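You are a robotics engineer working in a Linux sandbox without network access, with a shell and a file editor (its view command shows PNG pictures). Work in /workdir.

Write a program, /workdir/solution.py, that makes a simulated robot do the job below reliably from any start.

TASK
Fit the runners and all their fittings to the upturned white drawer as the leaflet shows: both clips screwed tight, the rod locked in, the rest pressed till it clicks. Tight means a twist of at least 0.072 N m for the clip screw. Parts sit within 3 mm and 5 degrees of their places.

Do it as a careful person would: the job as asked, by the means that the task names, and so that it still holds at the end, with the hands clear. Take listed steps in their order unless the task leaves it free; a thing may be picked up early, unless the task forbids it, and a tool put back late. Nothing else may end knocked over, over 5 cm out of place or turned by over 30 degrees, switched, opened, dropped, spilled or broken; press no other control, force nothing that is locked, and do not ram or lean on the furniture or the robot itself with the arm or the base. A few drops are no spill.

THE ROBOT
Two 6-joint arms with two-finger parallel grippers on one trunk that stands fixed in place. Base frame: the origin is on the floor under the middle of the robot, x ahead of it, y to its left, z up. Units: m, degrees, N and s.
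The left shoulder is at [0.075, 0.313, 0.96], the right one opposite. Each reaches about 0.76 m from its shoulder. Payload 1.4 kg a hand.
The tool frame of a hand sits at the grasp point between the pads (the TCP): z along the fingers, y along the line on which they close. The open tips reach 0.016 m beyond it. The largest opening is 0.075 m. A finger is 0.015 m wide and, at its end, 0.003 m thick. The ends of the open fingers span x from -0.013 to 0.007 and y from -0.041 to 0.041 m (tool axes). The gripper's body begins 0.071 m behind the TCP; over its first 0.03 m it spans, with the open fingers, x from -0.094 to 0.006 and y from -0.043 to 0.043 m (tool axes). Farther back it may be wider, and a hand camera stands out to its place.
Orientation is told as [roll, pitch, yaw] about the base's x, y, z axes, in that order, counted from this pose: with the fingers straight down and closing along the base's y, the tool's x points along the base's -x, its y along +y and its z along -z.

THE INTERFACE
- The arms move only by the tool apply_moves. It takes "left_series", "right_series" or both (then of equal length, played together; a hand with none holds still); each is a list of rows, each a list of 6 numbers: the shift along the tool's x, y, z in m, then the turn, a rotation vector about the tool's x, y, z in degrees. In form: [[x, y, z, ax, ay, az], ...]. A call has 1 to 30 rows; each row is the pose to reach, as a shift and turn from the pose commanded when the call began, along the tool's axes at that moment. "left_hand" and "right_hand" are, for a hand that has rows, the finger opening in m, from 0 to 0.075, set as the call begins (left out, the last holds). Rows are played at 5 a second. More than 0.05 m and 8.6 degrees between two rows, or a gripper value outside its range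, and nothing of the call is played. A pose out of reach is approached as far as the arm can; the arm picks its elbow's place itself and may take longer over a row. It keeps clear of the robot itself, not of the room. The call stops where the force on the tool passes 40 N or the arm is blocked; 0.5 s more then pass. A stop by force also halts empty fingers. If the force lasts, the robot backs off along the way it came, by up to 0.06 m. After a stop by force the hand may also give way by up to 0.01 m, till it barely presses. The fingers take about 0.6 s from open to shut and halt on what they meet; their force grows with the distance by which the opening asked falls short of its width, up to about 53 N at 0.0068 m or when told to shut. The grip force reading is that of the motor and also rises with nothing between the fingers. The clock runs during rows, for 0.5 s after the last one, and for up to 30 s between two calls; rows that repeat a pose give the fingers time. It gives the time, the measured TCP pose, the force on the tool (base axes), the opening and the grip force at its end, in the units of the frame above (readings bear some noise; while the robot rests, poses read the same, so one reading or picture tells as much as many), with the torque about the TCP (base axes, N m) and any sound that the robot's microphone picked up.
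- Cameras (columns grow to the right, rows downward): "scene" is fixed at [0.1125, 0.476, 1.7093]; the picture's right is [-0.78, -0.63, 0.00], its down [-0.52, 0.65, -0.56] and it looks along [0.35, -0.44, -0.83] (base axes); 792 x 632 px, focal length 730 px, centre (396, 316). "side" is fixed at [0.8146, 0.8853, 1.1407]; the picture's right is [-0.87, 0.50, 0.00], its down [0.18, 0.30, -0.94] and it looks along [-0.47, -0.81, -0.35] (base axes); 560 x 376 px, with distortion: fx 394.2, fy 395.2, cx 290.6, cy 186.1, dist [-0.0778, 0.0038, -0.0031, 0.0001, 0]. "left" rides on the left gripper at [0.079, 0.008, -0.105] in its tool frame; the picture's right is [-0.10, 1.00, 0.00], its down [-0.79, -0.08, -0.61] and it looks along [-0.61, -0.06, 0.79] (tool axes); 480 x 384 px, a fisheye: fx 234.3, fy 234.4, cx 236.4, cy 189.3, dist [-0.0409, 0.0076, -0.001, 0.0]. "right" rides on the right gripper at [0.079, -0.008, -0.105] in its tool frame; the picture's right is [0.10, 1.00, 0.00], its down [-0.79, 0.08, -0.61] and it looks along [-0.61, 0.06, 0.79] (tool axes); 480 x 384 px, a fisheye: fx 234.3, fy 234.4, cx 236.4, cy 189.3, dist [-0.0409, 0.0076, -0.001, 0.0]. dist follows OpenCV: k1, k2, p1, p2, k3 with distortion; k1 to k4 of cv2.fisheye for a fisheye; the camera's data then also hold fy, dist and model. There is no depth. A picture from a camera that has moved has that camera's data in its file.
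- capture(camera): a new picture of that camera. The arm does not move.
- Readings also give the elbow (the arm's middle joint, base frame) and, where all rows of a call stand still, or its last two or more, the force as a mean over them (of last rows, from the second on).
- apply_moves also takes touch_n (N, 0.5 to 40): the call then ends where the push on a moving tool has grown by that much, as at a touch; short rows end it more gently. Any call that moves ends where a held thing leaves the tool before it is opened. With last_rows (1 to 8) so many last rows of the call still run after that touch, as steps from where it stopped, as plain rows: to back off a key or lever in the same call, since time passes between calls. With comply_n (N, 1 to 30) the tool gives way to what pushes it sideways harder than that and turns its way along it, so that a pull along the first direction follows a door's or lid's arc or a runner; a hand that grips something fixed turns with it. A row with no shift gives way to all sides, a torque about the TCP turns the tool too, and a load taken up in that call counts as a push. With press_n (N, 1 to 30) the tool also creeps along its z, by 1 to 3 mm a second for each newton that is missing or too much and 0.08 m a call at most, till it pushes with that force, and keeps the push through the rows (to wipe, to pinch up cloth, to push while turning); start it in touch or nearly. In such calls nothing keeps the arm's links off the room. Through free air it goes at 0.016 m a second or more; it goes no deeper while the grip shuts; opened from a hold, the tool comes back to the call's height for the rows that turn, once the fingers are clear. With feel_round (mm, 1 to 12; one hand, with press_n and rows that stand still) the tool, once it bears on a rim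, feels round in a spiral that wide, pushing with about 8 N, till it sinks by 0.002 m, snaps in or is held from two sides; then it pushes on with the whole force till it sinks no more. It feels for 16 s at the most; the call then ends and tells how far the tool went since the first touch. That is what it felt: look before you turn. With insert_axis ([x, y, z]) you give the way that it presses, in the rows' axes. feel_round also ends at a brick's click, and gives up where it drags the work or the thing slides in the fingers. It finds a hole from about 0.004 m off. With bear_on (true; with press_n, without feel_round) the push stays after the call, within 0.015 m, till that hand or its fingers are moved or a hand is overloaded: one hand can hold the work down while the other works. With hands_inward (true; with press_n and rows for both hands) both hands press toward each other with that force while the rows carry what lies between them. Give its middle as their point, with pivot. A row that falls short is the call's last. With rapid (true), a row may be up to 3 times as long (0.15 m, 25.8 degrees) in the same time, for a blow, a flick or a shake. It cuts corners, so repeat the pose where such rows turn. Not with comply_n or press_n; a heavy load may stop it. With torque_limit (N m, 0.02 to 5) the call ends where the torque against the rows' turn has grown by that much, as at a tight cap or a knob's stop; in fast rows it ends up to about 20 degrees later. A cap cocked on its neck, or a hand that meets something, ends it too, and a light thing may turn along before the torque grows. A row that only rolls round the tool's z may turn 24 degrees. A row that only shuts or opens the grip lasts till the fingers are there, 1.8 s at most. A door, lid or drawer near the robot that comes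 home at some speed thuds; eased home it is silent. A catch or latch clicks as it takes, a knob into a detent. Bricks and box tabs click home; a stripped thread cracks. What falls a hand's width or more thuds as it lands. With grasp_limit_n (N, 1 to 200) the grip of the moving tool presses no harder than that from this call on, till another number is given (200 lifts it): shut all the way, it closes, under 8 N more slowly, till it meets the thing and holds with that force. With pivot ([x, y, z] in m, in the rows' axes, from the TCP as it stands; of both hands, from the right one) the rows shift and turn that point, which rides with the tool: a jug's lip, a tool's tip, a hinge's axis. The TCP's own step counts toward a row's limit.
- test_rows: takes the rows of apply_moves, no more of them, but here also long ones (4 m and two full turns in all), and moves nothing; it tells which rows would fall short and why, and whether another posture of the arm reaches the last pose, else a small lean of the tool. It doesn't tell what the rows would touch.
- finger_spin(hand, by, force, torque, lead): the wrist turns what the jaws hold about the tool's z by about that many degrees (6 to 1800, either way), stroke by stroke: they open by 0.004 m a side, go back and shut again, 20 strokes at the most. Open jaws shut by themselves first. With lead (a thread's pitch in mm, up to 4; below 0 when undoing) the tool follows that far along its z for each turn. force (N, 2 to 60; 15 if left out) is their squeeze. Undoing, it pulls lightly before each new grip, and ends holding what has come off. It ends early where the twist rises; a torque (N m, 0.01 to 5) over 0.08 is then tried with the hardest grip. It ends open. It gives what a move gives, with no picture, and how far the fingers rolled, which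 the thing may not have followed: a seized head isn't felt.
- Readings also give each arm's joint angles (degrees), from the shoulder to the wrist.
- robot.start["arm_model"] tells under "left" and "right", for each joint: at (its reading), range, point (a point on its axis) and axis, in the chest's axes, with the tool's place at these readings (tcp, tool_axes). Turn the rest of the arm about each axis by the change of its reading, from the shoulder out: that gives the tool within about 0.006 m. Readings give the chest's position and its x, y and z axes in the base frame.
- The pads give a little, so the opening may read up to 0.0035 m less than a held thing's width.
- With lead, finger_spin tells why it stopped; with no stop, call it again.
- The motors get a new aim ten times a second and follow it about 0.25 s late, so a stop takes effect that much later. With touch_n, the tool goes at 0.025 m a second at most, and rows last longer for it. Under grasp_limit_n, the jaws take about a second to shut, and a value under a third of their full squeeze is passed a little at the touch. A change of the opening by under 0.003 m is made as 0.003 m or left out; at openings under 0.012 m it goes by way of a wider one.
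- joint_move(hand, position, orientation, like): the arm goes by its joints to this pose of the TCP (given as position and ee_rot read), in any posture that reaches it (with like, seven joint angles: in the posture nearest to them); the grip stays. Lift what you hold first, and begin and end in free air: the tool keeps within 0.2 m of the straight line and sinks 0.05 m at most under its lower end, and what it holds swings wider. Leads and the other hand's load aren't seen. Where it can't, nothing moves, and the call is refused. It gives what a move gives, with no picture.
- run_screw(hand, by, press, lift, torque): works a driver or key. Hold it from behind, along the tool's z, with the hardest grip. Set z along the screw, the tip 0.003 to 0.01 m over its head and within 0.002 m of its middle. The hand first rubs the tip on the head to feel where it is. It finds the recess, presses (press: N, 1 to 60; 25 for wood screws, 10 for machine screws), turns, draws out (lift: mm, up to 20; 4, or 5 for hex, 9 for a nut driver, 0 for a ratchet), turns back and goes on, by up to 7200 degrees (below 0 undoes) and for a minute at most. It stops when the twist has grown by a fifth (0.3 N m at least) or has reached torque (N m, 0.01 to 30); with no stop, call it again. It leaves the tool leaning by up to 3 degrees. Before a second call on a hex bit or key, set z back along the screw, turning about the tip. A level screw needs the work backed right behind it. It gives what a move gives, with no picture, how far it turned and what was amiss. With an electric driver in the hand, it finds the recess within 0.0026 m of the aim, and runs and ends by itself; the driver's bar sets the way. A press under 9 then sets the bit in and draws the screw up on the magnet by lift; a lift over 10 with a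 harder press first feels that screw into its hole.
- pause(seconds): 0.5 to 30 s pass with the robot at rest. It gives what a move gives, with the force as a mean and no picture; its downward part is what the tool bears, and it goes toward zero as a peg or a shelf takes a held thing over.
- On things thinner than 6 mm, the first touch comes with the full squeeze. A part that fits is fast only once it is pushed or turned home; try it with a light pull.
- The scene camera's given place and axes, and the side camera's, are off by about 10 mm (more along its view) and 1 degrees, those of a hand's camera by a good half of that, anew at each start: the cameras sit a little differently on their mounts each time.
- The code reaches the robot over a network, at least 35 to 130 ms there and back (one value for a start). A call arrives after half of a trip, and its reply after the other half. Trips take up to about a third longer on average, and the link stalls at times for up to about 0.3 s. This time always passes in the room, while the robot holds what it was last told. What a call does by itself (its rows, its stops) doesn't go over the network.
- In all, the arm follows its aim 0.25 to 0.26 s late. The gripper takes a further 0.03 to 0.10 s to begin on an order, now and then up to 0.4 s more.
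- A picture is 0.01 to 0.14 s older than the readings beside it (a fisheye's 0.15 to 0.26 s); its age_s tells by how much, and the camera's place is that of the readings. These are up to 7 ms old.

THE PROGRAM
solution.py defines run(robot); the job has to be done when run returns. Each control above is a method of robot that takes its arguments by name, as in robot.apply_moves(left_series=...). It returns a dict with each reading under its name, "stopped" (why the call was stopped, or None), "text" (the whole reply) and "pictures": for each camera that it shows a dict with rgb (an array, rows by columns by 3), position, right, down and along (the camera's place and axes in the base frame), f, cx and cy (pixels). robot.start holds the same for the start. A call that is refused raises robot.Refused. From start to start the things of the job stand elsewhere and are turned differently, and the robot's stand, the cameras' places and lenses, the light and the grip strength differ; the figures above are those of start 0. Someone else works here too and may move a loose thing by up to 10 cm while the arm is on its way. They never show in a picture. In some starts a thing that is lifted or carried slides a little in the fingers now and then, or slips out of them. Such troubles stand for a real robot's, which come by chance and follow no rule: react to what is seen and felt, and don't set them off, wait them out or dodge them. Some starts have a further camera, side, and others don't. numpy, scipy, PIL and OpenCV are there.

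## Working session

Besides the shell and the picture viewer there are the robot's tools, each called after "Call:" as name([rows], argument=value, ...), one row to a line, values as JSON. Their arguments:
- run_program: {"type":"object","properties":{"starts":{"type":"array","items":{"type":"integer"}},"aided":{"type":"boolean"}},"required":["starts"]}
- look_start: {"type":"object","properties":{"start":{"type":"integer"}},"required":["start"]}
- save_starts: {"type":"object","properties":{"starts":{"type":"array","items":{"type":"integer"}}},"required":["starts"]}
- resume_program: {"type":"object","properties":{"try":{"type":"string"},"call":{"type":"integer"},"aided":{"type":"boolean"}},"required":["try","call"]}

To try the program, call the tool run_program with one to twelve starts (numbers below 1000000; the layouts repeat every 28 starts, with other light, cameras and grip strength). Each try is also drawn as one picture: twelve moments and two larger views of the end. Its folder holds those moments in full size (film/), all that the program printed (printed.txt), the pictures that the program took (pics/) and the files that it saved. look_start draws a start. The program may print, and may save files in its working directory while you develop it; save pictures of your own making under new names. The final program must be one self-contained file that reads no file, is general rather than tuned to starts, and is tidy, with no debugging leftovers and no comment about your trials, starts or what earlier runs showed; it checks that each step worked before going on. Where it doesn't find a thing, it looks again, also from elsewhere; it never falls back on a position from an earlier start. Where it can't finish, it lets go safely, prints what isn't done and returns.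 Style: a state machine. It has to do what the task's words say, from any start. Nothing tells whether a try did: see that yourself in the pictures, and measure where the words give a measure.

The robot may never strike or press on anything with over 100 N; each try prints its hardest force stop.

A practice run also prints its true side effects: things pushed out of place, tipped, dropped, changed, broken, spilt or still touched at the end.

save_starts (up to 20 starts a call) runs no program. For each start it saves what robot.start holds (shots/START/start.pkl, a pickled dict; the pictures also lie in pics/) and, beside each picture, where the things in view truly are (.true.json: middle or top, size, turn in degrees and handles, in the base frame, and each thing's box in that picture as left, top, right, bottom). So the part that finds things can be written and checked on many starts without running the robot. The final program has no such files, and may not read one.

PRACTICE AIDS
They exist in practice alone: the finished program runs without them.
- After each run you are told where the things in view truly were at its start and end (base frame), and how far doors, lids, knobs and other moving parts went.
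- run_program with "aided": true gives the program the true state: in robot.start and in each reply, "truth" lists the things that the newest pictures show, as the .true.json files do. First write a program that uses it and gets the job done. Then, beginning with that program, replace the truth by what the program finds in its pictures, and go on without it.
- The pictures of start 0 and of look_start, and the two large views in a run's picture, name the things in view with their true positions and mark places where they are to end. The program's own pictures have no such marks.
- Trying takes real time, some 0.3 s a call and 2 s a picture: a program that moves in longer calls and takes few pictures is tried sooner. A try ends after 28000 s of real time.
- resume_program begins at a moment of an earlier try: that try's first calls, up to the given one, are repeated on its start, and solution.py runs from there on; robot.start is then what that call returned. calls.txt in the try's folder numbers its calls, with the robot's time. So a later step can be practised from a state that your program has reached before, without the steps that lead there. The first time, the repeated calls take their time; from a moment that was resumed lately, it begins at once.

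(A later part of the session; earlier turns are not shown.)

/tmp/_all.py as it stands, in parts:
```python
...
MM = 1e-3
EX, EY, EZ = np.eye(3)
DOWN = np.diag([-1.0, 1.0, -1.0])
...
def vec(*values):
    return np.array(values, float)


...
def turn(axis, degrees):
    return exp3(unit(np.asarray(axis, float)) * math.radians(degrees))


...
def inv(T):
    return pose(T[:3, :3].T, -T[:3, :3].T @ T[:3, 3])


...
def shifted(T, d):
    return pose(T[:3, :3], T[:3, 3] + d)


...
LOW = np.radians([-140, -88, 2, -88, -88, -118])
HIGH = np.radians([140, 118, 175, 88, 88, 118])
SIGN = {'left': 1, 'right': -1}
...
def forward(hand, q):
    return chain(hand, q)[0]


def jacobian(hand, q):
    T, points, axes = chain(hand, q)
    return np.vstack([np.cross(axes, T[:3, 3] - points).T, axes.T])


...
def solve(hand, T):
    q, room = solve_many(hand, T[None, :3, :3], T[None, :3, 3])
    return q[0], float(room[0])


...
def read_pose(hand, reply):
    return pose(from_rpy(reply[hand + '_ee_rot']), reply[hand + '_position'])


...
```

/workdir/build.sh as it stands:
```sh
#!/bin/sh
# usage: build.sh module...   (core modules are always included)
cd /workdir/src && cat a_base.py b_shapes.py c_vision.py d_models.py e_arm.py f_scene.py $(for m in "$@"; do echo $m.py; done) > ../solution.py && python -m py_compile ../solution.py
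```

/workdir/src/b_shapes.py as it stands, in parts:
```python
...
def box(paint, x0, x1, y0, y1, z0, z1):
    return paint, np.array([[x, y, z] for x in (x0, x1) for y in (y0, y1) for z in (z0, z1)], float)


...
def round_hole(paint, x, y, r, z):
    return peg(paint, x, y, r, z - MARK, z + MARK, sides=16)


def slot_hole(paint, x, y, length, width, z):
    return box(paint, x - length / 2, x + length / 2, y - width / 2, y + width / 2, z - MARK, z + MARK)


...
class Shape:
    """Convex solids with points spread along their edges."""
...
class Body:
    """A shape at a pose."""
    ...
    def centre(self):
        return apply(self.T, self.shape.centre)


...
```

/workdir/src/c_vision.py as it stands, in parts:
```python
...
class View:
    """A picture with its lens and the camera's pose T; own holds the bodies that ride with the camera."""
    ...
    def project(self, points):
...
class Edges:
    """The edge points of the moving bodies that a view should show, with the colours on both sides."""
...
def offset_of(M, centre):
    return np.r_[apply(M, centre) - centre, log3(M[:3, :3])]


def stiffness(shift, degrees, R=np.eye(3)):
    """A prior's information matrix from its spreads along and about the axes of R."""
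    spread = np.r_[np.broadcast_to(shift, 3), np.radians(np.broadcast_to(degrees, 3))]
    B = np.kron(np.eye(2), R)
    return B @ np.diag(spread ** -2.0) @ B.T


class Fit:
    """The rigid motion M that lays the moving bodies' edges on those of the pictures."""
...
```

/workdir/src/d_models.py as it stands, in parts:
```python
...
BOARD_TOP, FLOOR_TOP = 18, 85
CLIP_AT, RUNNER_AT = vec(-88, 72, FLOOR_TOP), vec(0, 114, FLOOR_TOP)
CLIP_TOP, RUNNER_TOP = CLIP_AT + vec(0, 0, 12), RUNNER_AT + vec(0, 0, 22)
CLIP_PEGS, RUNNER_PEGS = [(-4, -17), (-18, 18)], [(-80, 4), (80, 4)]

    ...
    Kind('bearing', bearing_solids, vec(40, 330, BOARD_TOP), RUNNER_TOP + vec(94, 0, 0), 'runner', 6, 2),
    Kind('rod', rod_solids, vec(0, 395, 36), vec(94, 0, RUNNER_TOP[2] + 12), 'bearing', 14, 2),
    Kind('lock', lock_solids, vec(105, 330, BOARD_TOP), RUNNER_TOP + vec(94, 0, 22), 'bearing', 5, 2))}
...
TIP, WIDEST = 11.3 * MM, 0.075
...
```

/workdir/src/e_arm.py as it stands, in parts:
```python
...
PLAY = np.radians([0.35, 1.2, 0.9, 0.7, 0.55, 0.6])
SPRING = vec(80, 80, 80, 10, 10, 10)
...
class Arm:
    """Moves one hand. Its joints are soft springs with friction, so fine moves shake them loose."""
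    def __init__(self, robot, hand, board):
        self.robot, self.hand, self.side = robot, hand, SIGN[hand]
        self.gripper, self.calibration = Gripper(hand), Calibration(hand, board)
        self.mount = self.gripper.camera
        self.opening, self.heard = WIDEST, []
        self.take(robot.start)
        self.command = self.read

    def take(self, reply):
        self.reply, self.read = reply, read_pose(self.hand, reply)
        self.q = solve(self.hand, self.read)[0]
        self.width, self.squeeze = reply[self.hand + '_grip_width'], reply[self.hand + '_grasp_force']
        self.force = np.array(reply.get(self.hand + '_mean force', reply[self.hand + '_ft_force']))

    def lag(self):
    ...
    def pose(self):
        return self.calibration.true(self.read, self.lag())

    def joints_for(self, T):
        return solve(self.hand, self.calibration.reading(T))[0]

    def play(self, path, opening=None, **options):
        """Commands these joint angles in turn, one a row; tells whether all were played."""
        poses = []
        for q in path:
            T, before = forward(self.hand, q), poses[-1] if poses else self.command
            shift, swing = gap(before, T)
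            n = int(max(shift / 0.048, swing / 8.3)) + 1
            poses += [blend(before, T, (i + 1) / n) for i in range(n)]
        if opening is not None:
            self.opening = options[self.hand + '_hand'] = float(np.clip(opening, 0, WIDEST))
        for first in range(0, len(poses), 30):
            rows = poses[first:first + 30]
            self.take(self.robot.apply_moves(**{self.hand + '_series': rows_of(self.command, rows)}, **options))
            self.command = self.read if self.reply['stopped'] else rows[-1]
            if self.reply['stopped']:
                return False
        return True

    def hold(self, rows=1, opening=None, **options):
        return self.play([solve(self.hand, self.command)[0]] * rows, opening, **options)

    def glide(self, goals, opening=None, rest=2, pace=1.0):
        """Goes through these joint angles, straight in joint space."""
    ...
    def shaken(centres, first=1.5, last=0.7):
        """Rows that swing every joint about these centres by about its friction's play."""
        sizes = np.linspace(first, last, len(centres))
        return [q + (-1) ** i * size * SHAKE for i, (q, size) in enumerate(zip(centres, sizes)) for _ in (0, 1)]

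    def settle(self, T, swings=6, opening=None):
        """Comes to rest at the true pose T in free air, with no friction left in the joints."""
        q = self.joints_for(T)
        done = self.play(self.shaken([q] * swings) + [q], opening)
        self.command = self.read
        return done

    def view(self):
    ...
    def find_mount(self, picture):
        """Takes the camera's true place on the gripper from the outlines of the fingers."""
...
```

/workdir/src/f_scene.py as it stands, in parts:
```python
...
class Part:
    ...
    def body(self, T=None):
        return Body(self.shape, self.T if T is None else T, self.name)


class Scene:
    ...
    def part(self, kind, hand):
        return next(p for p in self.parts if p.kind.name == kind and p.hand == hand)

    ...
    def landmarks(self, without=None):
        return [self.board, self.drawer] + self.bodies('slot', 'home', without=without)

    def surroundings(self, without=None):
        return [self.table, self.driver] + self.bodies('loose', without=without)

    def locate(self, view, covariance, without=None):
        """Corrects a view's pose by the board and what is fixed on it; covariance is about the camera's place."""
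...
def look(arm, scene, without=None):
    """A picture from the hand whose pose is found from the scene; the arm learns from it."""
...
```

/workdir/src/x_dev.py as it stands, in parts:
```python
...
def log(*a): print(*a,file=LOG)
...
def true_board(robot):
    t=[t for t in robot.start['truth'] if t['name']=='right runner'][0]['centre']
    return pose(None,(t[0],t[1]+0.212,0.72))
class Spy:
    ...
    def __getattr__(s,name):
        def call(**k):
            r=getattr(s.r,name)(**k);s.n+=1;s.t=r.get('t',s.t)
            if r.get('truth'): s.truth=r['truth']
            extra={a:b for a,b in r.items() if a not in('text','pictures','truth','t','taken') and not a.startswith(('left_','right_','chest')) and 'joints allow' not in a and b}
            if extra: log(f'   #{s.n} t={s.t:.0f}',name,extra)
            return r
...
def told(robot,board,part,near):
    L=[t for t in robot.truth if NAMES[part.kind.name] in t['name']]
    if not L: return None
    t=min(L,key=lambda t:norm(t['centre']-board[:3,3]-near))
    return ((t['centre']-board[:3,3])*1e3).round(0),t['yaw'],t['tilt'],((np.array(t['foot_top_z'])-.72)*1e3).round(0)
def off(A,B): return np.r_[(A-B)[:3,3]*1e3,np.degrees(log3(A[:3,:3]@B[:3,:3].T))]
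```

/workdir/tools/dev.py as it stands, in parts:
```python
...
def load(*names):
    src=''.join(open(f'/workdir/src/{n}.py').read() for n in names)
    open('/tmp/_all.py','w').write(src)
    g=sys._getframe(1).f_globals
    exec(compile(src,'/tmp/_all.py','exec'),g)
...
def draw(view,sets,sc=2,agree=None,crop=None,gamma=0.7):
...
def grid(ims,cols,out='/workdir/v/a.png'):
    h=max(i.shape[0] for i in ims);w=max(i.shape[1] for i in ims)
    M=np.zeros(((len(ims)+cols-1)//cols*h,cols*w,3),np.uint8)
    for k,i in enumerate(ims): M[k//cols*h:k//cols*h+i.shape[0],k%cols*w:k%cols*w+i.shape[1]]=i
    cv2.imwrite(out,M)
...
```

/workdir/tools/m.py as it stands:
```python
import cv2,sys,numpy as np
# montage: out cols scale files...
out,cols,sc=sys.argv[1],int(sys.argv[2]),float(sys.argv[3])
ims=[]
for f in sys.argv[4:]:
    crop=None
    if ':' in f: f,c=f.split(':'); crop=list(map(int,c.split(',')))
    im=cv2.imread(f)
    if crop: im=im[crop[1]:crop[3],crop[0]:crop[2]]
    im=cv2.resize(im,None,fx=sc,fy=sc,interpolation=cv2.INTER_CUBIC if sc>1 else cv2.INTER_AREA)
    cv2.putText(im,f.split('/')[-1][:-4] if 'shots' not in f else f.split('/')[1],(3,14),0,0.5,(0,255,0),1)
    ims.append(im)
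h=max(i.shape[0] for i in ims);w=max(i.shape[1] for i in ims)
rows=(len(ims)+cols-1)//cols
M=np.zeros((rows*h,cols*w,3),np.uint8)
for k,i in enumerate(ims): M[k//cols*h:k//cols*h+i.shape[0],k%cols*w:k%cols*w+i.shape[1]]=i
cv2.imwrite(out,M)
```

```bash
cd /workdir && cat src/x_fric.py src/x_fric2.py; ls runs/012_start1 runs/011_start16; head -c 2500 runs/011_start16/printed.txt
```

```text
def run(robot):
    S=Simple(robot);rng=np.random.default_rng(1)
    rod=[t for t in robot.start['truth'] if t['name']=='pinion rod'][0]['centre']
    c=vec(rod[0],rod[1]-0.3955,0.72)
    def note(tag): S.log.append(('note',tag))
    for h in SIGN: S.joint(h,pose(DOWN,[0.25,0.45*SIGN[h],0.95]))
    for h in SIGN:
        g=SIGN[h]
        note('random');n=0
        while n<36:
            big=n%3==2
            R=turn(EY,rng.uniform(-45,25) if big else rng.uniform(-15,8))@turn(EX,rng.uniform(-35,35) if big else rng.uniform(-5,5))@turn(EZ,rng.uniform(-100,100))@DOWN
            y=rng.uniform(0.04,0.42);T=pose(R,c+vec(rng.uniform(-0.14,0.17),g*y,rng.uniform(0.15,0.2)))
            if solve(h,T)[1]<3 or apply(T,vec(-0.09,0,-0.07))[0]>c[0]+0.25: continue
            n+=1;S.joint(h,T);S.play(h,[T]*2);S.cap(h)
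        T=pose(DOWN,c+vec(-0.06,0.08*g,0.14));S.joint(h,T);q=solve(h,T)[0]
        note('steps')
        for d in list(np.arange(0,3.1,0.5))+list(np.arange(2.75,-0.6,-0.25))+list(np.arange(-0.25,2.6,0.25)):
            S.play(h,[forward(h,q+np.radians(d)*vec(1,-1,1,-1,1,1))]);S.cap(h)
        note('dither')
        for k in range(4):
            S.joint(h,forward(h,q+np.radians(rng.choice([-3,3],6))*vec(1,0.5,0.5,1,1,1)))
            b=np.radians([0.35,1.1,0.85,0.45,0.5,0.45])*vec(1,-1,1,-1,1,1)
            P=[forward(h,q+b*a*(-1)**i) for i,a in enumerate(np.linspace(2.0,0.6,8)) for _ in range(2)]+[T]
            S.play(h,P);S.cap(h)
        note('joint_move')
        for k in range(3):
            S.joint(h,forward(h,q+np.radians(rng.choice([-3,3],6))*vec(1,0.5,0.5,1,1,1)))
            r=robot.joint_move(hand=h,position=[float(x) for x in T[:3,3]],orientation=[0,0,0]);S.cmd[h]=T
            S.log.append(('move',h,T,'jm',{a:b for a,b in r.items() if a!='pictures'}));S.play(h,[T])
        note('touch')
        T=pose(DOWN,c+vec(-0.03,0.05*g,0.125));S.line(h,T,**{h+'_hand':0.0});S.play(h,[T]*4);S.cap(h)
        for kw in (dict(touch_n=5),dict(touch_n=12),dict(press_n=10),dict(press_n=25)):
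            note(str(kw))
            S.play(h,[shifted(T,vec(0,0,-0.005*i)) for i in range(1,11 if 'touch_n' in kw else 5)]+([shifted(T,vec(0,0,-0.02))]*15 if 'press_n' in kw else []),**kw);S.cap(h)
            X=S.cmd[h];S.play(h,[X]*2);S.cap(h)
            S.play(h,[shifted(X,vec(0,0,0.01*i)) for i in range(1,5)]);S.play(h,[S.cmd[h]]*2);S.cap(h)
            r=robot.joint_move(hand=h,position=[float(x) for x in T[:3,3]],orientation=[0,0,0]);S.cmd[h]=T
            S.log.append(('move',h,T,'jm',{a:b for a,b in r.items() if a!='pictures'}))
        S.line(h,shifted(T,vec(0,0,0.08)),**{h+'_hand':0.075})
        S.joint(h,pose(DOWN,[0.25,0.45*g,0.95]))
        S.save()
import os
def run(robot):
    S=Simple(robot);rng=np.random.default_rng(1);out=[]
    b=np.radians([0.35,1.2,0.9,0.7,0.55,0.6])*vec(1,-1,1,-1,1,1)
    V={'none':[0,0],'fast12':[a*(-1)**i for i,a in enumerate(np.linspace(2.2,1.4,12))],'fast12lo':[a*(-1)**i for i,a in enumerate(np.linspace(2,1,12))],'fast20':[a*(-1)**i for i,a in enumerate(np.linspace(2.2,1,20))],
       'fast8':[a*(-1)**i for i,a in enumerate(np.linspace(2.2,1.2,8))],
       'slow6':[a*(-1)**i for i,a in enumerate(np.linspace(1.5,0.7,6)) for _ in(0,1)],'slow12':[a*(-1)**i for i,a in enumerate(np.linspace(1.5,0.6,12)) for _ in(0,1)],
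       'flat12':[1.5*(-1)**i for i in range(12)]}
    for h,T in(('left',pose(DOWN,[0.42,0.2,0.9])),('right',pose(turn(EY,-15)@turn(EZ,60)@DOWN,[0.33,-0.3,0.88]))):
        S.joint(h,T);q=solve(h,T)[0]
        for name,A in list(V.items())[int(os.getcwd().split('start')[1])%8:][:1]:
            E=[]
            for k in range(8):
                S.joint(h,forward(h,q+np.radians(rng.choice([-2.5,2.5],6))*vec(1,0.8,0.8,1,1,1)))
                r=S.play(h,[blend(S.cmd[h],T,0.5),T]+[forward(h,q+b*a) for a in A]+[T])
                R=read_pose(h,r);E.append(np.r_[np.degrees(solve(h,R)[0]-q),(R-T)[:3,3]*1e3])
            E=np.array(E);out.append(f'{h} {name} mean {E.mean(0).round(2)} sd {E.std(0).round(2)}'.replace('\n',''))
        S.joint(h,pose(DOWN,[0.25,0.45*SIGN[h],0.95]))
    open('out.txt','w').write('\n'.join(out)+'\n')
runs/011_start16:
calls.txt
film
film.png
pics
printed.txt
solution.py

runs/012_start1:
calls.txt
film
film.png
out.txt
pics
printed.txt
solution.py
Traceback (most recent call last):
  File "solution.py", line 218, in run
    r=S.play(h,[T]+[forward(h,q+b*a) for a in A]+[T])
  File "solution.py", line 183, in play
    r=s.r.apply_moves(**{h+'_series':rows_of(s.cmd[h],ch)},**k)
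Refused: row 1 steps farther than a row can; nothing moved
```

```bash
cd /workdir && ls runs/013_start38/pics | grep png | tr '\n' ' ' | cut -c1-1200; python tools/m.py v/a.png 3 1.0 runs/013_start38/pics/{013,020,024,026}_left.png runs/013_start38/pics/{088,091}_left.png 2>&1 | tail -1
```

```text
000_left.png 000_right.png 000_scene.png 000_side.png 005_left.png 007_left.png 010_left.png 012_left.png 017_left.png 020_left.png 023_left.png 027_left.png 030_left.png 033_left.png 039_left.png 042_left.png 047_left.png 049_left.png 053_left.png 057_left.png 060_left.png 063_left.png 069_left.png 071_left.png 076_left.png 078_left.png 082_left.png 086_left.png 088_left.png 091_left.png 096_left.png 099_left.png 104_left.png 106_left.png 109_left.png 113_left.png 115_left.png 118_left.png 123_left.png 126_left.png 130_left.png 132_left.png 136_left.png 139_left.png 141_left.png 145_left.png 150_left.png 152_left.png 157_left.png 159_left.png 162_left.png 166_left.png 168_left.png 171_left.png 176_left.png 178_left.png 183_left.png 185_left.png 188_left.png 191_left.png 194_left.png 196_left.png 202_left.png 
```

```bash
cd /workdir && python tools/m.py v/a.png 3 1.2 runs/013_start38/pics/{017,020,023}_left.png runs/013_start38/pics/{096,099,104}_left.png; python - <<'E'
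import pickle,numpy as np,sys
sys.path.insert(0,'tools');from dev import *
load('a_base')
np.set_printoptions(precision=2,suppress=True,linewidth=200)
L=pickle.load(open('runs/010_start10/log.pkl','rb'))
on=False;n=0
for e in L:
    if e[0]=='note': on=e[1]=='steps' and n==0; n+=e[1]=='steps'; q0=None
    elif on and e[0]=='move':
        h,T,r=e[1],e[2],e[4];qc=solve(h,T)[0];q=solve(h,read_pose(h,r))[0]
        if q0 is None:q0=qc
        s=vec(1,-1,1,-1,1,1)
        print('%.2f'%np.degrees(qc-q0)[0],np.degrees(qc-q)*s)
E
```

```text
0.00 [-0.39 -0.98 -0.7  -0.35  0.49  0.4 ]
0.50 [-0.1  -0.54 -0.16  0.17  0.54  0.4 ]
1.00 [ 0.26 -0.11  0.22  0.54  0.6   0.56]
1.50 [0.33 0.3  0.61 0.71 0.69 0.83]
2.00 [0.3  0.82 1.1  1.06 0.66 0.61]
2.50 [0.32 1.24 1.05 1.1  0.78 0.54]
3.00 [0.27 1.79 1.04 1.04 0.92 0.8 ]
2.75 [0.02 1.51 0.4  0.49 0.38 0.25]
2.50 [-0.12  1.24 -0.05  0.06  0.13  0.02]
2.25 [-0.22  1.03 -0.17 -0.04 -0.03 -0.19]
2.00 [-0.42  0.8  -0.39 -0.28 -0.28 -0.49]
1.75 [-0.52  0.61 -0.28 -0.04 -0.43 -0.69]
1.50 [-0.6   0.32 -0.56 -0.28 -0.67 -0.87]
1.25 [-0.42  0.07 -0.83 -0.53 -0.34 -0.6 ]
1.00 [-0.46 -0.14 -0.66 -0.35 -0.5  -0.74]
0.75 [-0.55 -0.42 -0.89 -0.54 -0.75 -0.94]
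0.50 [-0.37 -0.65 -1.11 -0.8  -0.49 -0.57]
0.25 [-0.61 -0.94 -0.65 -0.61 -0.65 -0.8 ]
0.00 [-0.46 -1.   -0.49 -0.33 -0.63 -0.96]
-0.25 [-0.42 -1.11 -0.71 -0.4  -0.47 -0.82]
-0.50 [-0.64 -1.44 -1.09 -0.77 -0.66 -0.94]
-0.25 [-0.41 -1.13 -0.75 -0.41 -0.47 -0.71]
0.00 [-0.18 -0.87 -0.47 -0.14 -0.22 -0.48]
0.25 [-0.12 -0.64 -0.2   0.09 -0.05 -0.22]
0.50 [ 0.08 -0.33  0.16  0.38  0.2  -0.02]
0.75 [ 0.27 -0.17  0.31  0.57  0.37  0.27]
1.00 [0.51 0.15 0.68 0.93 0.7  0.51]
1.25 [0.26 0.38 0.74 0.79 0.49 0.66]
1.50 [0.47 0.64 1.01 1.05 0.73 0.77]
1.75 [0.35 0.77 1.   1.02 0.59 0.46]
2.00 [0.32 1.12 0.92 0.75 0.54 0.64]
2.25 [0.37 1.27 0.96 0.78 0.62 0.69]
2.50 [0.35 1.62 1.19 0.96 0.59 0.58]
```

View /workdir/v/a.png

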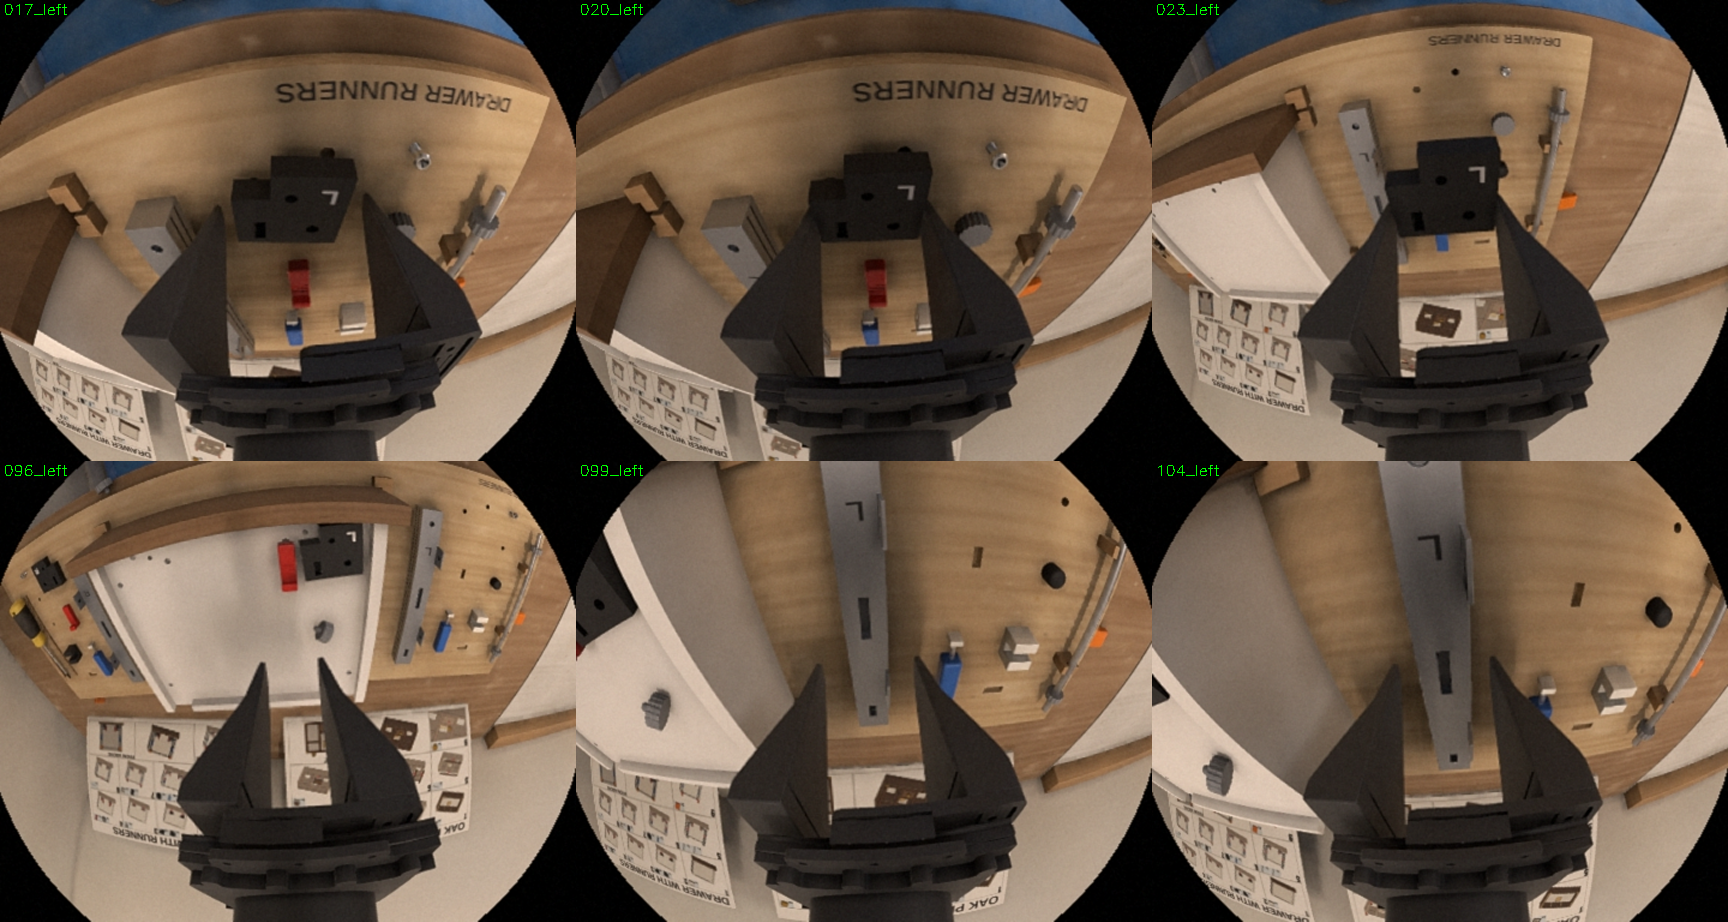

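```bash
cd /workdir && export OMP_NUM_THREADS=1 && cat > tools/o1.py <<'E'
import sys;sys.path.insert(0,'/workdir/tools');from dev import *
load('a_base','b_shapes','c_vision','d_models','e_arm','f_scene')
sc=Scene();c=centre(10);ims=[]
for n in('lock',):sc.part(n,'left').state='lost'
for n in('wheel','buffer','lock'):sc.part(n,'right').state='lost'
for f,gone,pts in(('017',[],[(-115,285,18)]),('023',['clip'],[(-115,285,18)]),('109',['clip','wheel','lever','runner'],[(-80,216,18),(80,216,18)]),('096',['clip','wheel','lever'],[(-80,100,85),(80,118,85)])):
    v=View(pic(f'runs/013_start38/pics/{f}_left.png'));v.T[:3,3]-=c
    for g in gone: sc.part(g,'left').state='lost'
    F=sc.locate(v,np.linalg.inv(stiffness(0.01,3)));v.T=inv(F.M)@v.T;print(F.score)
    E=Edges(v,sc.landmarks(),sc.surroundings(),3000)
    for p in pts:
        px=v.project(vec(*p)*MM)[0]
        ims+=[draw(v,[v.project(E.P)],4,crop=(*px,110))]
grid(ims,3)
E
python tools/o1.py
```

```text
0.3673619561342653
0.5422009739587139
0.6686164335035617
0.7244318630332713
```

View /workdir/v/a.png

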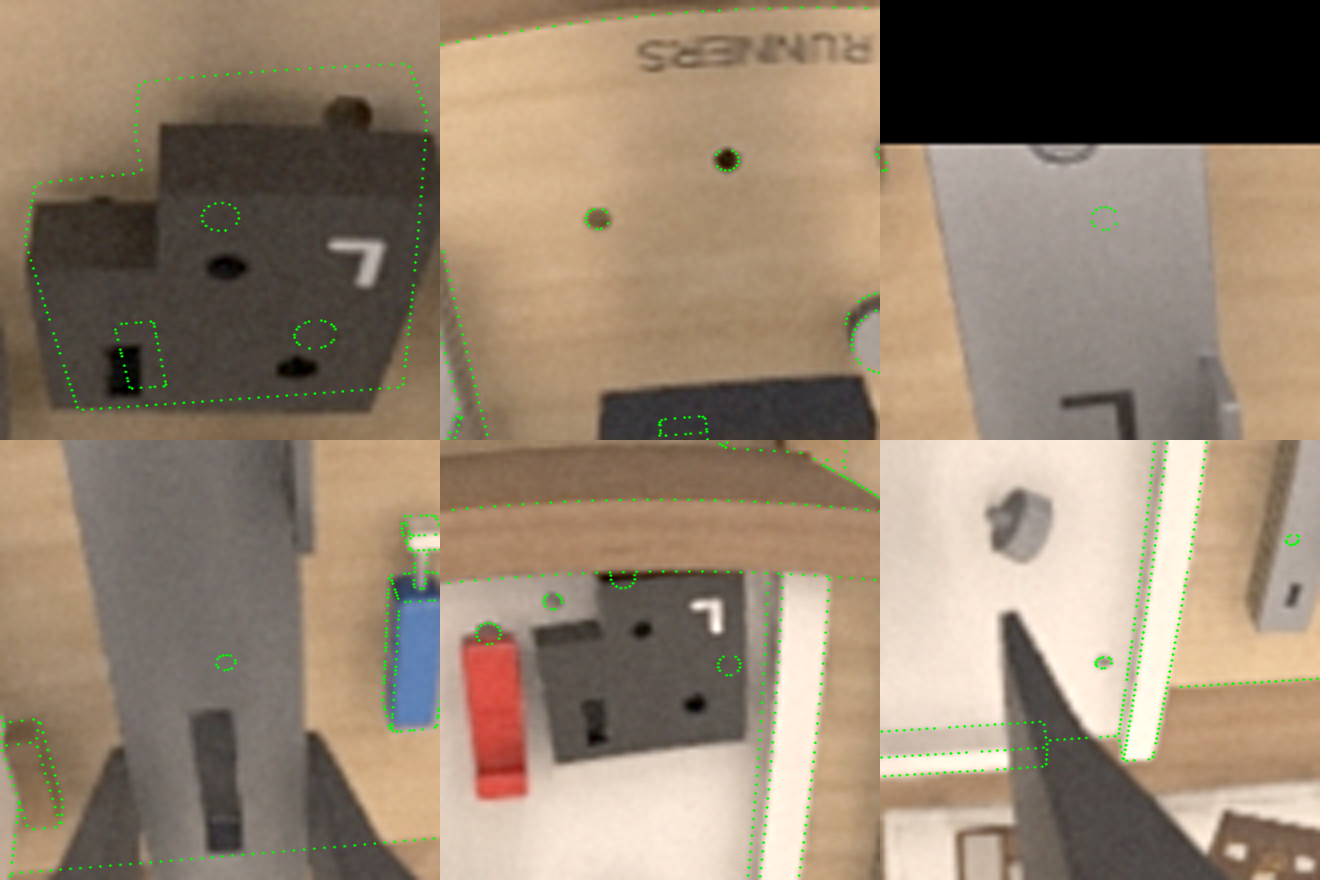

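```bash
cd /workdir && export OMP_NUM_THREADS=1 && cat > tools/o1.py <<'E'
import sys;sys.path.insert(0,'/workdir/tools');from dev import *
load('a_base','b_shapes','c_vision','d_models','e_arm','f_scene')
sc=Scene();c=centre(10);ims=[]
for n in('lock','clip','wheel','lever','runner'):sc.part(n,'left').state='lost'
for n in('wheel','buffer','lock'):sc.part(n,'right').state='lost'
for f,gone,pts in(('126',[],[(-80,216,18),(80,216,18)]),('130',[],[(0,216,18)]),('157',['damper'],[(-80,216,18),(80,216,18),(70,275,18)])):
    v=View(pic(f'runs/013_start38/pics/{f}_left.png'));v.T[:3,3]-=c
    for g in gone: sc.part(g,'left').state='lost'
    F=sc.locate(v,np.linalg.inv(stiffness(0.01,3)));v.T=inv(F.M)@v.T;print(F.score)
    E=Edges(v,sc.landmarks(),sc.surroundings(),3000)
    for p in pts:
        px=v.project(vec(*p)*MM)[0]
        ims+=[draw(v,[v.project(E.P)],2,crop=(*px,220))]
grid(ims,3)
E
python tools/o1.py
```

```text
0.6479029141587551
0.5554006631785254
0.4552898347857849
```

View /workdir/v/a.png

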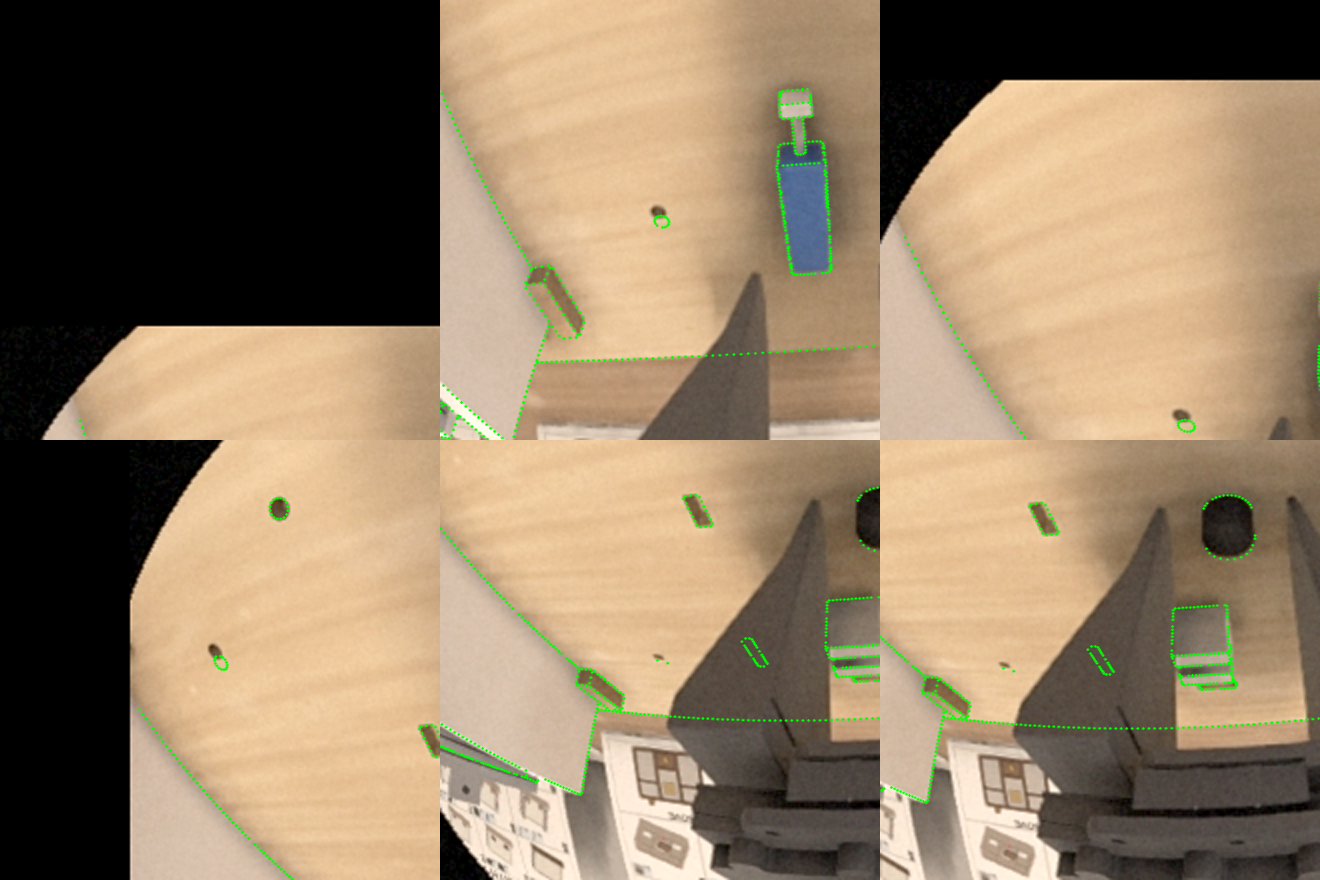

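```bash
cd /workdir && export OMP_NUM_THREADS=1 && sed -i 's/RUNNER_PEGS = \[(-4, -17), (-18, 18)\], \[(-80, 4), (80, 4)\]/RUNNER_PEGS = [(-4, -17), (-18, 18)], [(-85, 4), (75, 4)]/; s/vec(0, 114, FLOOR_TOP)/vec(5, 114, FLOOR_TOP)/' src/d_models.py && cat > tools/o1.py <<'E'
import sys;sys.path.insert(0,'/workdir/tools');from dev import *
load('a_base','b_shapes','c_vision','d_models','e_arm','f_scene')
sc=Scene();c=centre(10);ims=[]
for n in('lock','clip','wheel','lever','runner','damper'):sc.part(n,'left').state='lost'
for n in('wheel','buffer','lock'):sc.part(n,'right').state='lost'
V=[]
for f in sorted(glob.glob('runs/013_start38/pics/*_left.png'))[25:]:
    v=View(pic(f));v.T[:3,3]-=c
    F=sc.locate(v,np.linalg.inv(stiffness(0.01,3)));v.T=inv(F.M)@v.T
    if F.score>0.5:V.append(v)
print(len(V))
for nm,s in dict(r1=round_hole('pit',-85,216,3.1,18),r2=round_hole('pit',75,216,3.1,18),c1=round_hole('pit',-119,268,3.1,18),c2=round_hole('pit',-133,303,3.1,18),lev=slot_hole('pit',-30,285,14.8,5.8,18),dam=slot_hole('pit',70,275,30.8,5.8,18),wh=round_hole('pit',-80,345,3.1,18)).items():
    b=Body(Shape([s],0.7),np.eye(4));R=[]
    for v in V:
        F=Fit([v],[b],[Body(Shape([box('board',-175,175,-430,430,0,18)],50),np.eye(4)),sc.drawer],b.centre(),stiffness((0.003,0.003,1e-5),0.01),reaches=(4,2,1.5))
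        if F.score>0.6:R.append(offset_of(F.M,b.centre())[:2]*1e3)
    print(nm,len(R),np.median(R,0),np.std(R,0))
E
python tools/o1.py
```

```text
28
r1 16 [ 0.1546 -0.0933] [0.1432 0.1637]
r2 19 [-0.1814 -0.0642] [0.2174 0.2222]
c1 13 [0.0667 0.1206] [0.1397 0.1823]
c2 9 [ 0.081  -0.0073] [0.1773 0.1904]
lev 24 [-0.114  -0.0946] [0.1225 0.112 ]
dam 13 [-0.3124 -0.0387] [0.7161 0.9231]
wh 17 [ 0.0134 -0.0392] [0.2017 0.1293]
```

```bash
cd /workdir && grep -v "stops so far" runs/013_start10/log.txt | sed -n '/== buffer/,/== bearing/p' | cut -c1-200; grep -n "heard" runs/013_start10/log.txt | cut -c1-200; python tools/m.py v/a.png 2 1.0 $(ls -d start0/pics/000_scene.png) runs/013_start10/film/$(ls runs/013_start10/film | tail -1)
```

```text
== buffer 279.1
hover 0.54 [-0.83  0.35 -1.69  0.01  0.1   0.14]
at 0.55 [-0.81 -0.07  0.83 -0.09 -0.15  0.13]
shut 0.53 [-0.93 -0.07  0.88 -0.07 -0.21  0.17] 0.0126 50.0
lifted 0.53 0.53 [ 0.23 -0.15  0.18  0.01 -0.3   0.01] (array([-25., 345., 156.]), -90.0, 0, array([146., 167.])) [-24.7  345.32 156.66]
over 0.58 [ 2.23 -1.72 24.96 -0.13 -0.68 -0.53]
over 0.59 [ 2.55 -2.31 24.59 -0.87 -1.12 -0.14] (array([-98., 111., 135.]), -90.0, 1, array([124., 146.]))
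down 0.57 [ 3.12 -3.11 23.46 -1.07 -0.6  -0.09] kin [ 2.98 -3.59 23.71] F [-4.   4.6 23.5] (array([-97., 111., 134.]), -90.0, 1, array([123., 144.]))
push6 0.58 [ 3.2  -2.88 23.58 -1.21 -0.84 -0.07] kin [ 2.89 -3.15 23.65] F [-1.8  2.4 24.8] (array([-97., 111., 134.]), -90.0, 2, array([123., 145.]))
push12 0.58 [ 3.66 -2.99 23.38 -1.12 -0.86 -0.08] kin [ 3.36 -2.54 21.18] F [-1.2  2.3 28.8] (array([-97., 111., 134.]), -90.0, 2, array([123., 145.]))
push20 0.55 [ 3.86 -3.   23.59 -1.01 -0.84 -0.06] kin [ 4.09 -3.17 24.43] F [ 0.2 -0.7  5.1] (array([-97., 111., 134.]), -90.0, 3, array([123., 145.]))
push30 0.56 [ 4.09 -2.96 23.49 -1.13 -1.3  -0.13] kin [ 3.98 -3.01 23.76] F [ 0.4 -0.8  3.8] (array([-96., 111., 134.]), -90.0, 3, array([123., 145.]))
after 0.57 (array([-96., 111., 134.]), -90.0, 6, array([123., 145.]))
== bearing 331.9
113:   #182 t=315 apply_moves {'heard': 'snap', 'stops so far': 2}
```

```bash
cd /workdir && cat runs/012_start5/out.txt runs/012_start6/out.txt | cut -c1-220; sed -n 1,12p src/x_simple.py; python - <<'E'
import pickle
for s in range(0,12):
    r=pickle.load(open(f'/workdir/shots/{s}/start.pkl','rb'));print(s,r['left_position'],r['left_ee_rot'],r['right_position'],r['right_ee_rot'])
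E
```

```text
left slow6 mean [-0.   -0.06  0.23 -0.05  0.03  0.15 -0.85  0.22 -0.51] sd [0.08 0.17 0.25 0.12 0.1  0.15 0.85 0.4  1.41]
right slow6 mean [-0.07  0.09  0.2  -0.03 -0.1  -0.07 -1.2  -0.25 -1.35] sd [0.13 0.16 0.12 0.11 0.08 0.1  0.8  0.47 0.69]
left slow12 mean [ 0.07  0.12  0.17  0.02 -0.01  0.09 -0.9   0.8  -1.34] sd [0.03 0.1  0.17 0.08 0.04 0.07 0.58 0.21 0.77]
right slow12 mean [ 0.09  0.26  0.15 -0.04 -0.01  0.   -1.1   0.26 -1.81] sd [0.08 0.11 0.1  0.04 0.09 0.08 0.42 0.25 0.23]
import pickle
class Simple:
    def __init__(s,robot):
        s.r=robot; s.last=robot.start
        s.cmd={h:read_pose(h,robot.start) for h in SIGN}
        s.log=[]
    def play(s,h,poses,**k):
        for i in range(0,len(poses),30):
            ch=poses[i:i+30]
            r=s.r.apply_moves(**{h+'_series':rows_of(s.cmd[h],ch)},**k)
            s.cmd[h]=ch[-1]; s.last=r
            s.log.append(('move',h,ch[-1],k,{a:b for a,b in r.items() if a not in('pictures',)}))
0 [0.2344, 0.493, 0.9938] [0.6, -0.1, 0.7] [0.2859, -0.4288, 0.9927] [-0.4, 0.5, -0.5]
1 [0.2705, 0.4499, 0.9921] [-0.1, 1.2, 0.5] [0.2523, -0.4737, 0.9934] [0.0, 0.4, -0.6]
2 [0.2405, 0.4887, 0.9952] [0.8, 0.0, 0.7] [0.2785, -0.4333, 0.9922] [-0.3, 1.1, -0.7]
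3 [0.2878, 0.4204, 0.995] [0.0, 1.0, 0.5] [0.2743, -0.1885, 1.0184] [0.6, 0.4, 0.2]
4 [0.2613, 0.0793, 0.9963] [0.2, -0.4, -0.8] [0.2906, -0.16, 0.9955] [0.6, 0.3, 0.6]
5 [0.2311, 0.496, 0.9927] [0.4, 0.1, 0.7] [0.264, -0.0623, 0.9956] [0.0, 0.0, 0.8]
6 [0.253, 0.4765, 1.025] [0.7, -0.4, 0.6] [0.2696, -0.4467, 0.9931] [-0.1, 1.0, -0.6]
7 [0.2685, 0.4571, 0.9931] [0.0, 0.5, 0.5] [0.2569, -0.4677, 0.9936] [-0.4, 0.1, -0.7]
8 [0.2526, 0.4752, 0.9916] [0.3, 0.5, 0.5] [0.2728, -0.4523, 0.9933] [-0.3, 0.5, -0.7]
9 [0.3107, 0.2449, 0.9956] [0.2, 0.0, -0.3] [0.268, -0.029, 0.9959] [0.4, 0.5, 0.9]
10 [0.3038, 0.1335, 0.9955] [-0.5, 0.2, -0.8] [0.3009, -0.1396, 0.9963] [0.6, 0.2, 0.7]
11 [0.3194, 0.2295, 0.9953] [-0.5, 0.1, -0.5] [0.2689, -0.0226, 0.9964] [0.3, 0.4, 0.9]
```

```bash
cd /workdir && python - <<'E'
import re
s=open('src/d_models.py').read()
s=s.replace("vec(94, 0, RUNNER_TOP[2] + 12)","RUNNER_TOP * vec(1, 0, 1) + vec(94, 0, 12)")
open('src/d_models.py','w').write(s)
s=open('src/e_arm.py').read()
s=s.replace("""        for q in path:
            T, before = forward(self.hand, q), poses[-1] if poses else self.command
""","""        for q in path:
            T, before = forward(self.hand, np.clip(q, LOW + 0.02, HIGH - 0.02)), poses[-1] if poses else self.command
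""")
s=s.replace("""        q = self.joints_for(T)
        done = self.play(self.shaken([q] * swings) + [q], opening)
        self.command = self.read
        return done
""","""        q = self.joints_for(T) - self.bias
        done = self.play(self.shaken([q] * swings) + [q], opening)
        self.bias = np.clip(self.bias + 0.4 * (self.q - q - self.bias), -0.5 * PLAY, 0.5 * PLAY)
        return done

    def pushing(self, T, force, point):
        \"\"\"The command that makes the tool, held at T, push with this force through this point.\"\"\"
        q = self.joints_for(T)
        return q - self.bias + jacobian(self.hand, q).T @ np.r_[force, np.cross(point - T[:3, 3], force)] / SPRING
""")
s=s.replace("self.opening, self.heard = WIDEST, []","self.opening, self.heard, self.bias = WIDEST, [], np.zeros(6)")
s=s.replace("""        self.q = solve(self.hand, self.read)[0]
""","""        self.q = solve(self.hand, self.read)[0]
        if reply.get('heard'):
            self.heard.append(str(reply['heard']))
""")
open('src/e_arm.py','w').write(s)
s=open('src/x_dev.py').read()
s=s.replace("'truth','t','taken')","'truth','t','taken','stops so far')")
open('src/x_dev.py','w').write(s)
E
cat > src/x_ins.py <<'E'

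GRASP={'clip':(vec(8,0,2.5),52),'wheel':(vec(0,0,2.5),22),'lever':(vec(1,0,2.5),14),'runner':(vec(-5,0,15),26),'damper':(vec(-6,0,5),16),'buffer':(vec(0,0,3),16),'bearing':(vec(0,0,4),22),'lock':(vec(0,0,2),22),'screw':(vec(0,0,-0.5),9)}
def run(robot):
    robot=Spy(robot);board=true_board(robot);scene=Scene();mode=int(os.getcwd().split('start')[1])//28
    arms={h:Arm(robot,h,board) for h in SIGN}
    for k,h in(('lock','left'),('wheel','right'),('buffer','right'),('lock','right')): scene.part(k,h).state='lost'
    for h,a in arms.items():
        a.find_mount(robot.start['pictures'][h]);a.glide([solve(h,pose(DOWN,[0.25,0.45*a.side,0.95]))[0]])
    h='left';a=arms[h];up=lambda T,d:shifted(T,vec(0,0,d));high=lambda T:up(T,0.175-T[2,3])
    for x,y,yaw in((-0.03,0.3,0),(-0.03,0.1,30),(-0.06,0.1,-40)):
        a.glide([a.joints_for(pose(turn(EY,-12)@turn(EZ,yaw)@DOWN,(x,y,0.19)))]);T=a.pose();v=look(a,scene);log('cal',round(v.score,2),off(v.tool,T))
    aim=[vec(0,0,0),vec(1.2,0,0),vec(0,1.2,0),vec(-1.5,-1.5,0),vec(0,0,0),vec(0,0,0)][mode]*MM
    for kind in [('clip','wheel','lever'),('runner','damper','buffer','bearing')][mode%2] if mode<4 else ('clip','screw'):
        p=scene.part(kind,h)
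        tip,width=GRASP[kind];R=turn(EY,-12 if kind!='screw' else 0)@DOWN
        G=pose(R,tip*MM-TIP*R[:,2]);log('==',kind,robot.t)
        T=p.T@G
        a.glide([a.joints_for(high(a.pose())),a.joints_for(high(T)),a.joints_for(up(T,0.035))],opening=width*MM+0.018)
        a.settle(up(T,0.022));v=look(a,scene);log('hover',round(v.score,2),off(v.tool,up(T,0.022)))
        a.play(a.shaken([a.joints_for(up(T,d))-a.bias for d in(0.015,0.008,0.002)],1.1,1.1))
        for k in range(3):
            a.settle(T);e=off(a.pose(),T);log('at',e)
            if abs(e[:3]).max()<0.9: break
        a.hold(5,opening=0);v=look(a,scene);log('shut',round(v.score,2),off(v.tool,T),a.width,a.squeeze)
        held=inv(v.tool)@p.T;p.state='held';D=p.kind.depth
        T0=v.tool;a.play(a.shaken([a.joints_for(up(T0,d)) for d in(0.004,0.008,0.013,0.02)],1.2,1));a.glide([a.joints_for(high(T0))])
        v=look(a,scene);b=p.body(v.tool@held);F=Fit([v],[b],scene.landmarks()+scene.surroundings(),b.centre(),stiffness(0.0005,1))
        log('lifted',round(v.score,2),round(F.score,2),off(F.M@b.T,b.T),told(robot,board,p,b.centre()),b.centre()*1e3)
        if F.score>0.4: held=inv(v.tool)@F.M@b.T
        goal=lambda d,x=0*aim:shifted(up(p.seat,d),x)@inv(held)
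        def state(tag,see=True):
            if see: v=look(a,scene);log(tag,round(v.score,2),off(v.tool@held,p.seat),'F',a.force,told(robot,board,p,p.seat[:3,3]))
            else: log(tag,'kin',off(a.pose()@held,p.seat),'F',a.force)
        a.glide([a.joints_for(high(goal(0))),a.joints_for(goal(D+0.012))]);a.settle(goal(D+0.006));state('over')
        push=lambda d,f,x=0*aim:a.pushing(goal(d,x),-f*EZ,p.seat[:3,3]+x)
        height=lambda:(a.pose()@held)[2,3]-p.seat[2,3]
        for k in range(8):
            x=aim if k<2 else 0*aim
            a.settle(goal(D+0.0025,x));state(' aim',False)
            a.play(a.shaken([push(D+0.001,0,x),push(D,0.5,x),push(D-0.001,1.5,x),push(D-0.001,2.5,x),push(D-0.002,2.5,x)],1.15,1.15)+[push(D-0.002,2.5,x)]*1);state(' peck',True)
            if height()<D-0.0015: break
        if kind=='screw':
            a.play(a.shaken([push(d,2) for d in np.linspace(D-0.002,0.006,8)],1.2,1.1)+[push(0.006,2)]*2);state('in')
            if mode==4:
                for k in range(3):
                    r=robot.finger_spin(hand=h,by=1080,lead=0.7,torque=0.1,force=20);log(r['text'][:600]);a.take(r);a.command=a.read;state('spun')
            else:
                at=p.seat[:3,3];z=height()
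                spin=lambda ang,z:pose(turn(EZ,ang)@DOWN,at+vec(0,0,z+0.0005+TIP))
                ang=0
                for k in range(22):
                    S=np.linspace(ang,-70,8)[1:]
                    a.play([a.pushing(spin(s,z),-2*EZ,at) for s in S]+[a.pushing(spin(-70,z),-2*EZ,at)]);log('turned',off(a.pose(),spin(-70,z)),a.width,a.reply['left_moment'])
                    a.hold(2,opening=0.02);ang=70
                    a.glide([a.joints_for(spin(s,z+0.006)) for s in(-70,-35,0,35,70)],rest=0);a.settle(spin(70,z+0.005))
                    v=look(a,scene);b=p.body(up(p.seat,z));F=Fit([v],[b],scene.landmarks()+scene.surroundings(),b.centre(),stiffness((0.0003,0.0003,0.002),1))
                    if F.score>0.3: z=(F.M@b.T)[2,3]-at[2]
                    log('screw',round(F.score,2),off(F.M@b.T,p.seat),told(robot,board,p,at))
                    a.settle(spin(70,z));a.hold(5,opening=0,grasp_limit_n=20);log('grip',off(a.pose(),spin(70,z)),a.width,a.squeeze)
        else:
            f0=2.5;n=len(a.heard)
            for f in(4,7,11,16,22,28):
                d=max(height(),0)
                a.play(a.shaken([push(d,x) for x in np.linspace(f0,f,4)],1.2,1.1)+[push(d,f)]*2);f0=f;state(f'push{f}')
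                if len(a.heard)>n and f>7: break
            a.glide([push(0,0)])
        a.hold(4,opening=width*MM+0.012);T=a.pose()
        a.glide([a.joints_for(up(T,0.02)),a.joints_for(up(T,0.06))]);p.T,p.state=p.seat,'home';v=look(a,scene);log('after',round(v.score,2),told(robot,board,p,p.seat[:3,3]))
E
./build.sh x_dev x_ins
```

```text
(no output)
```

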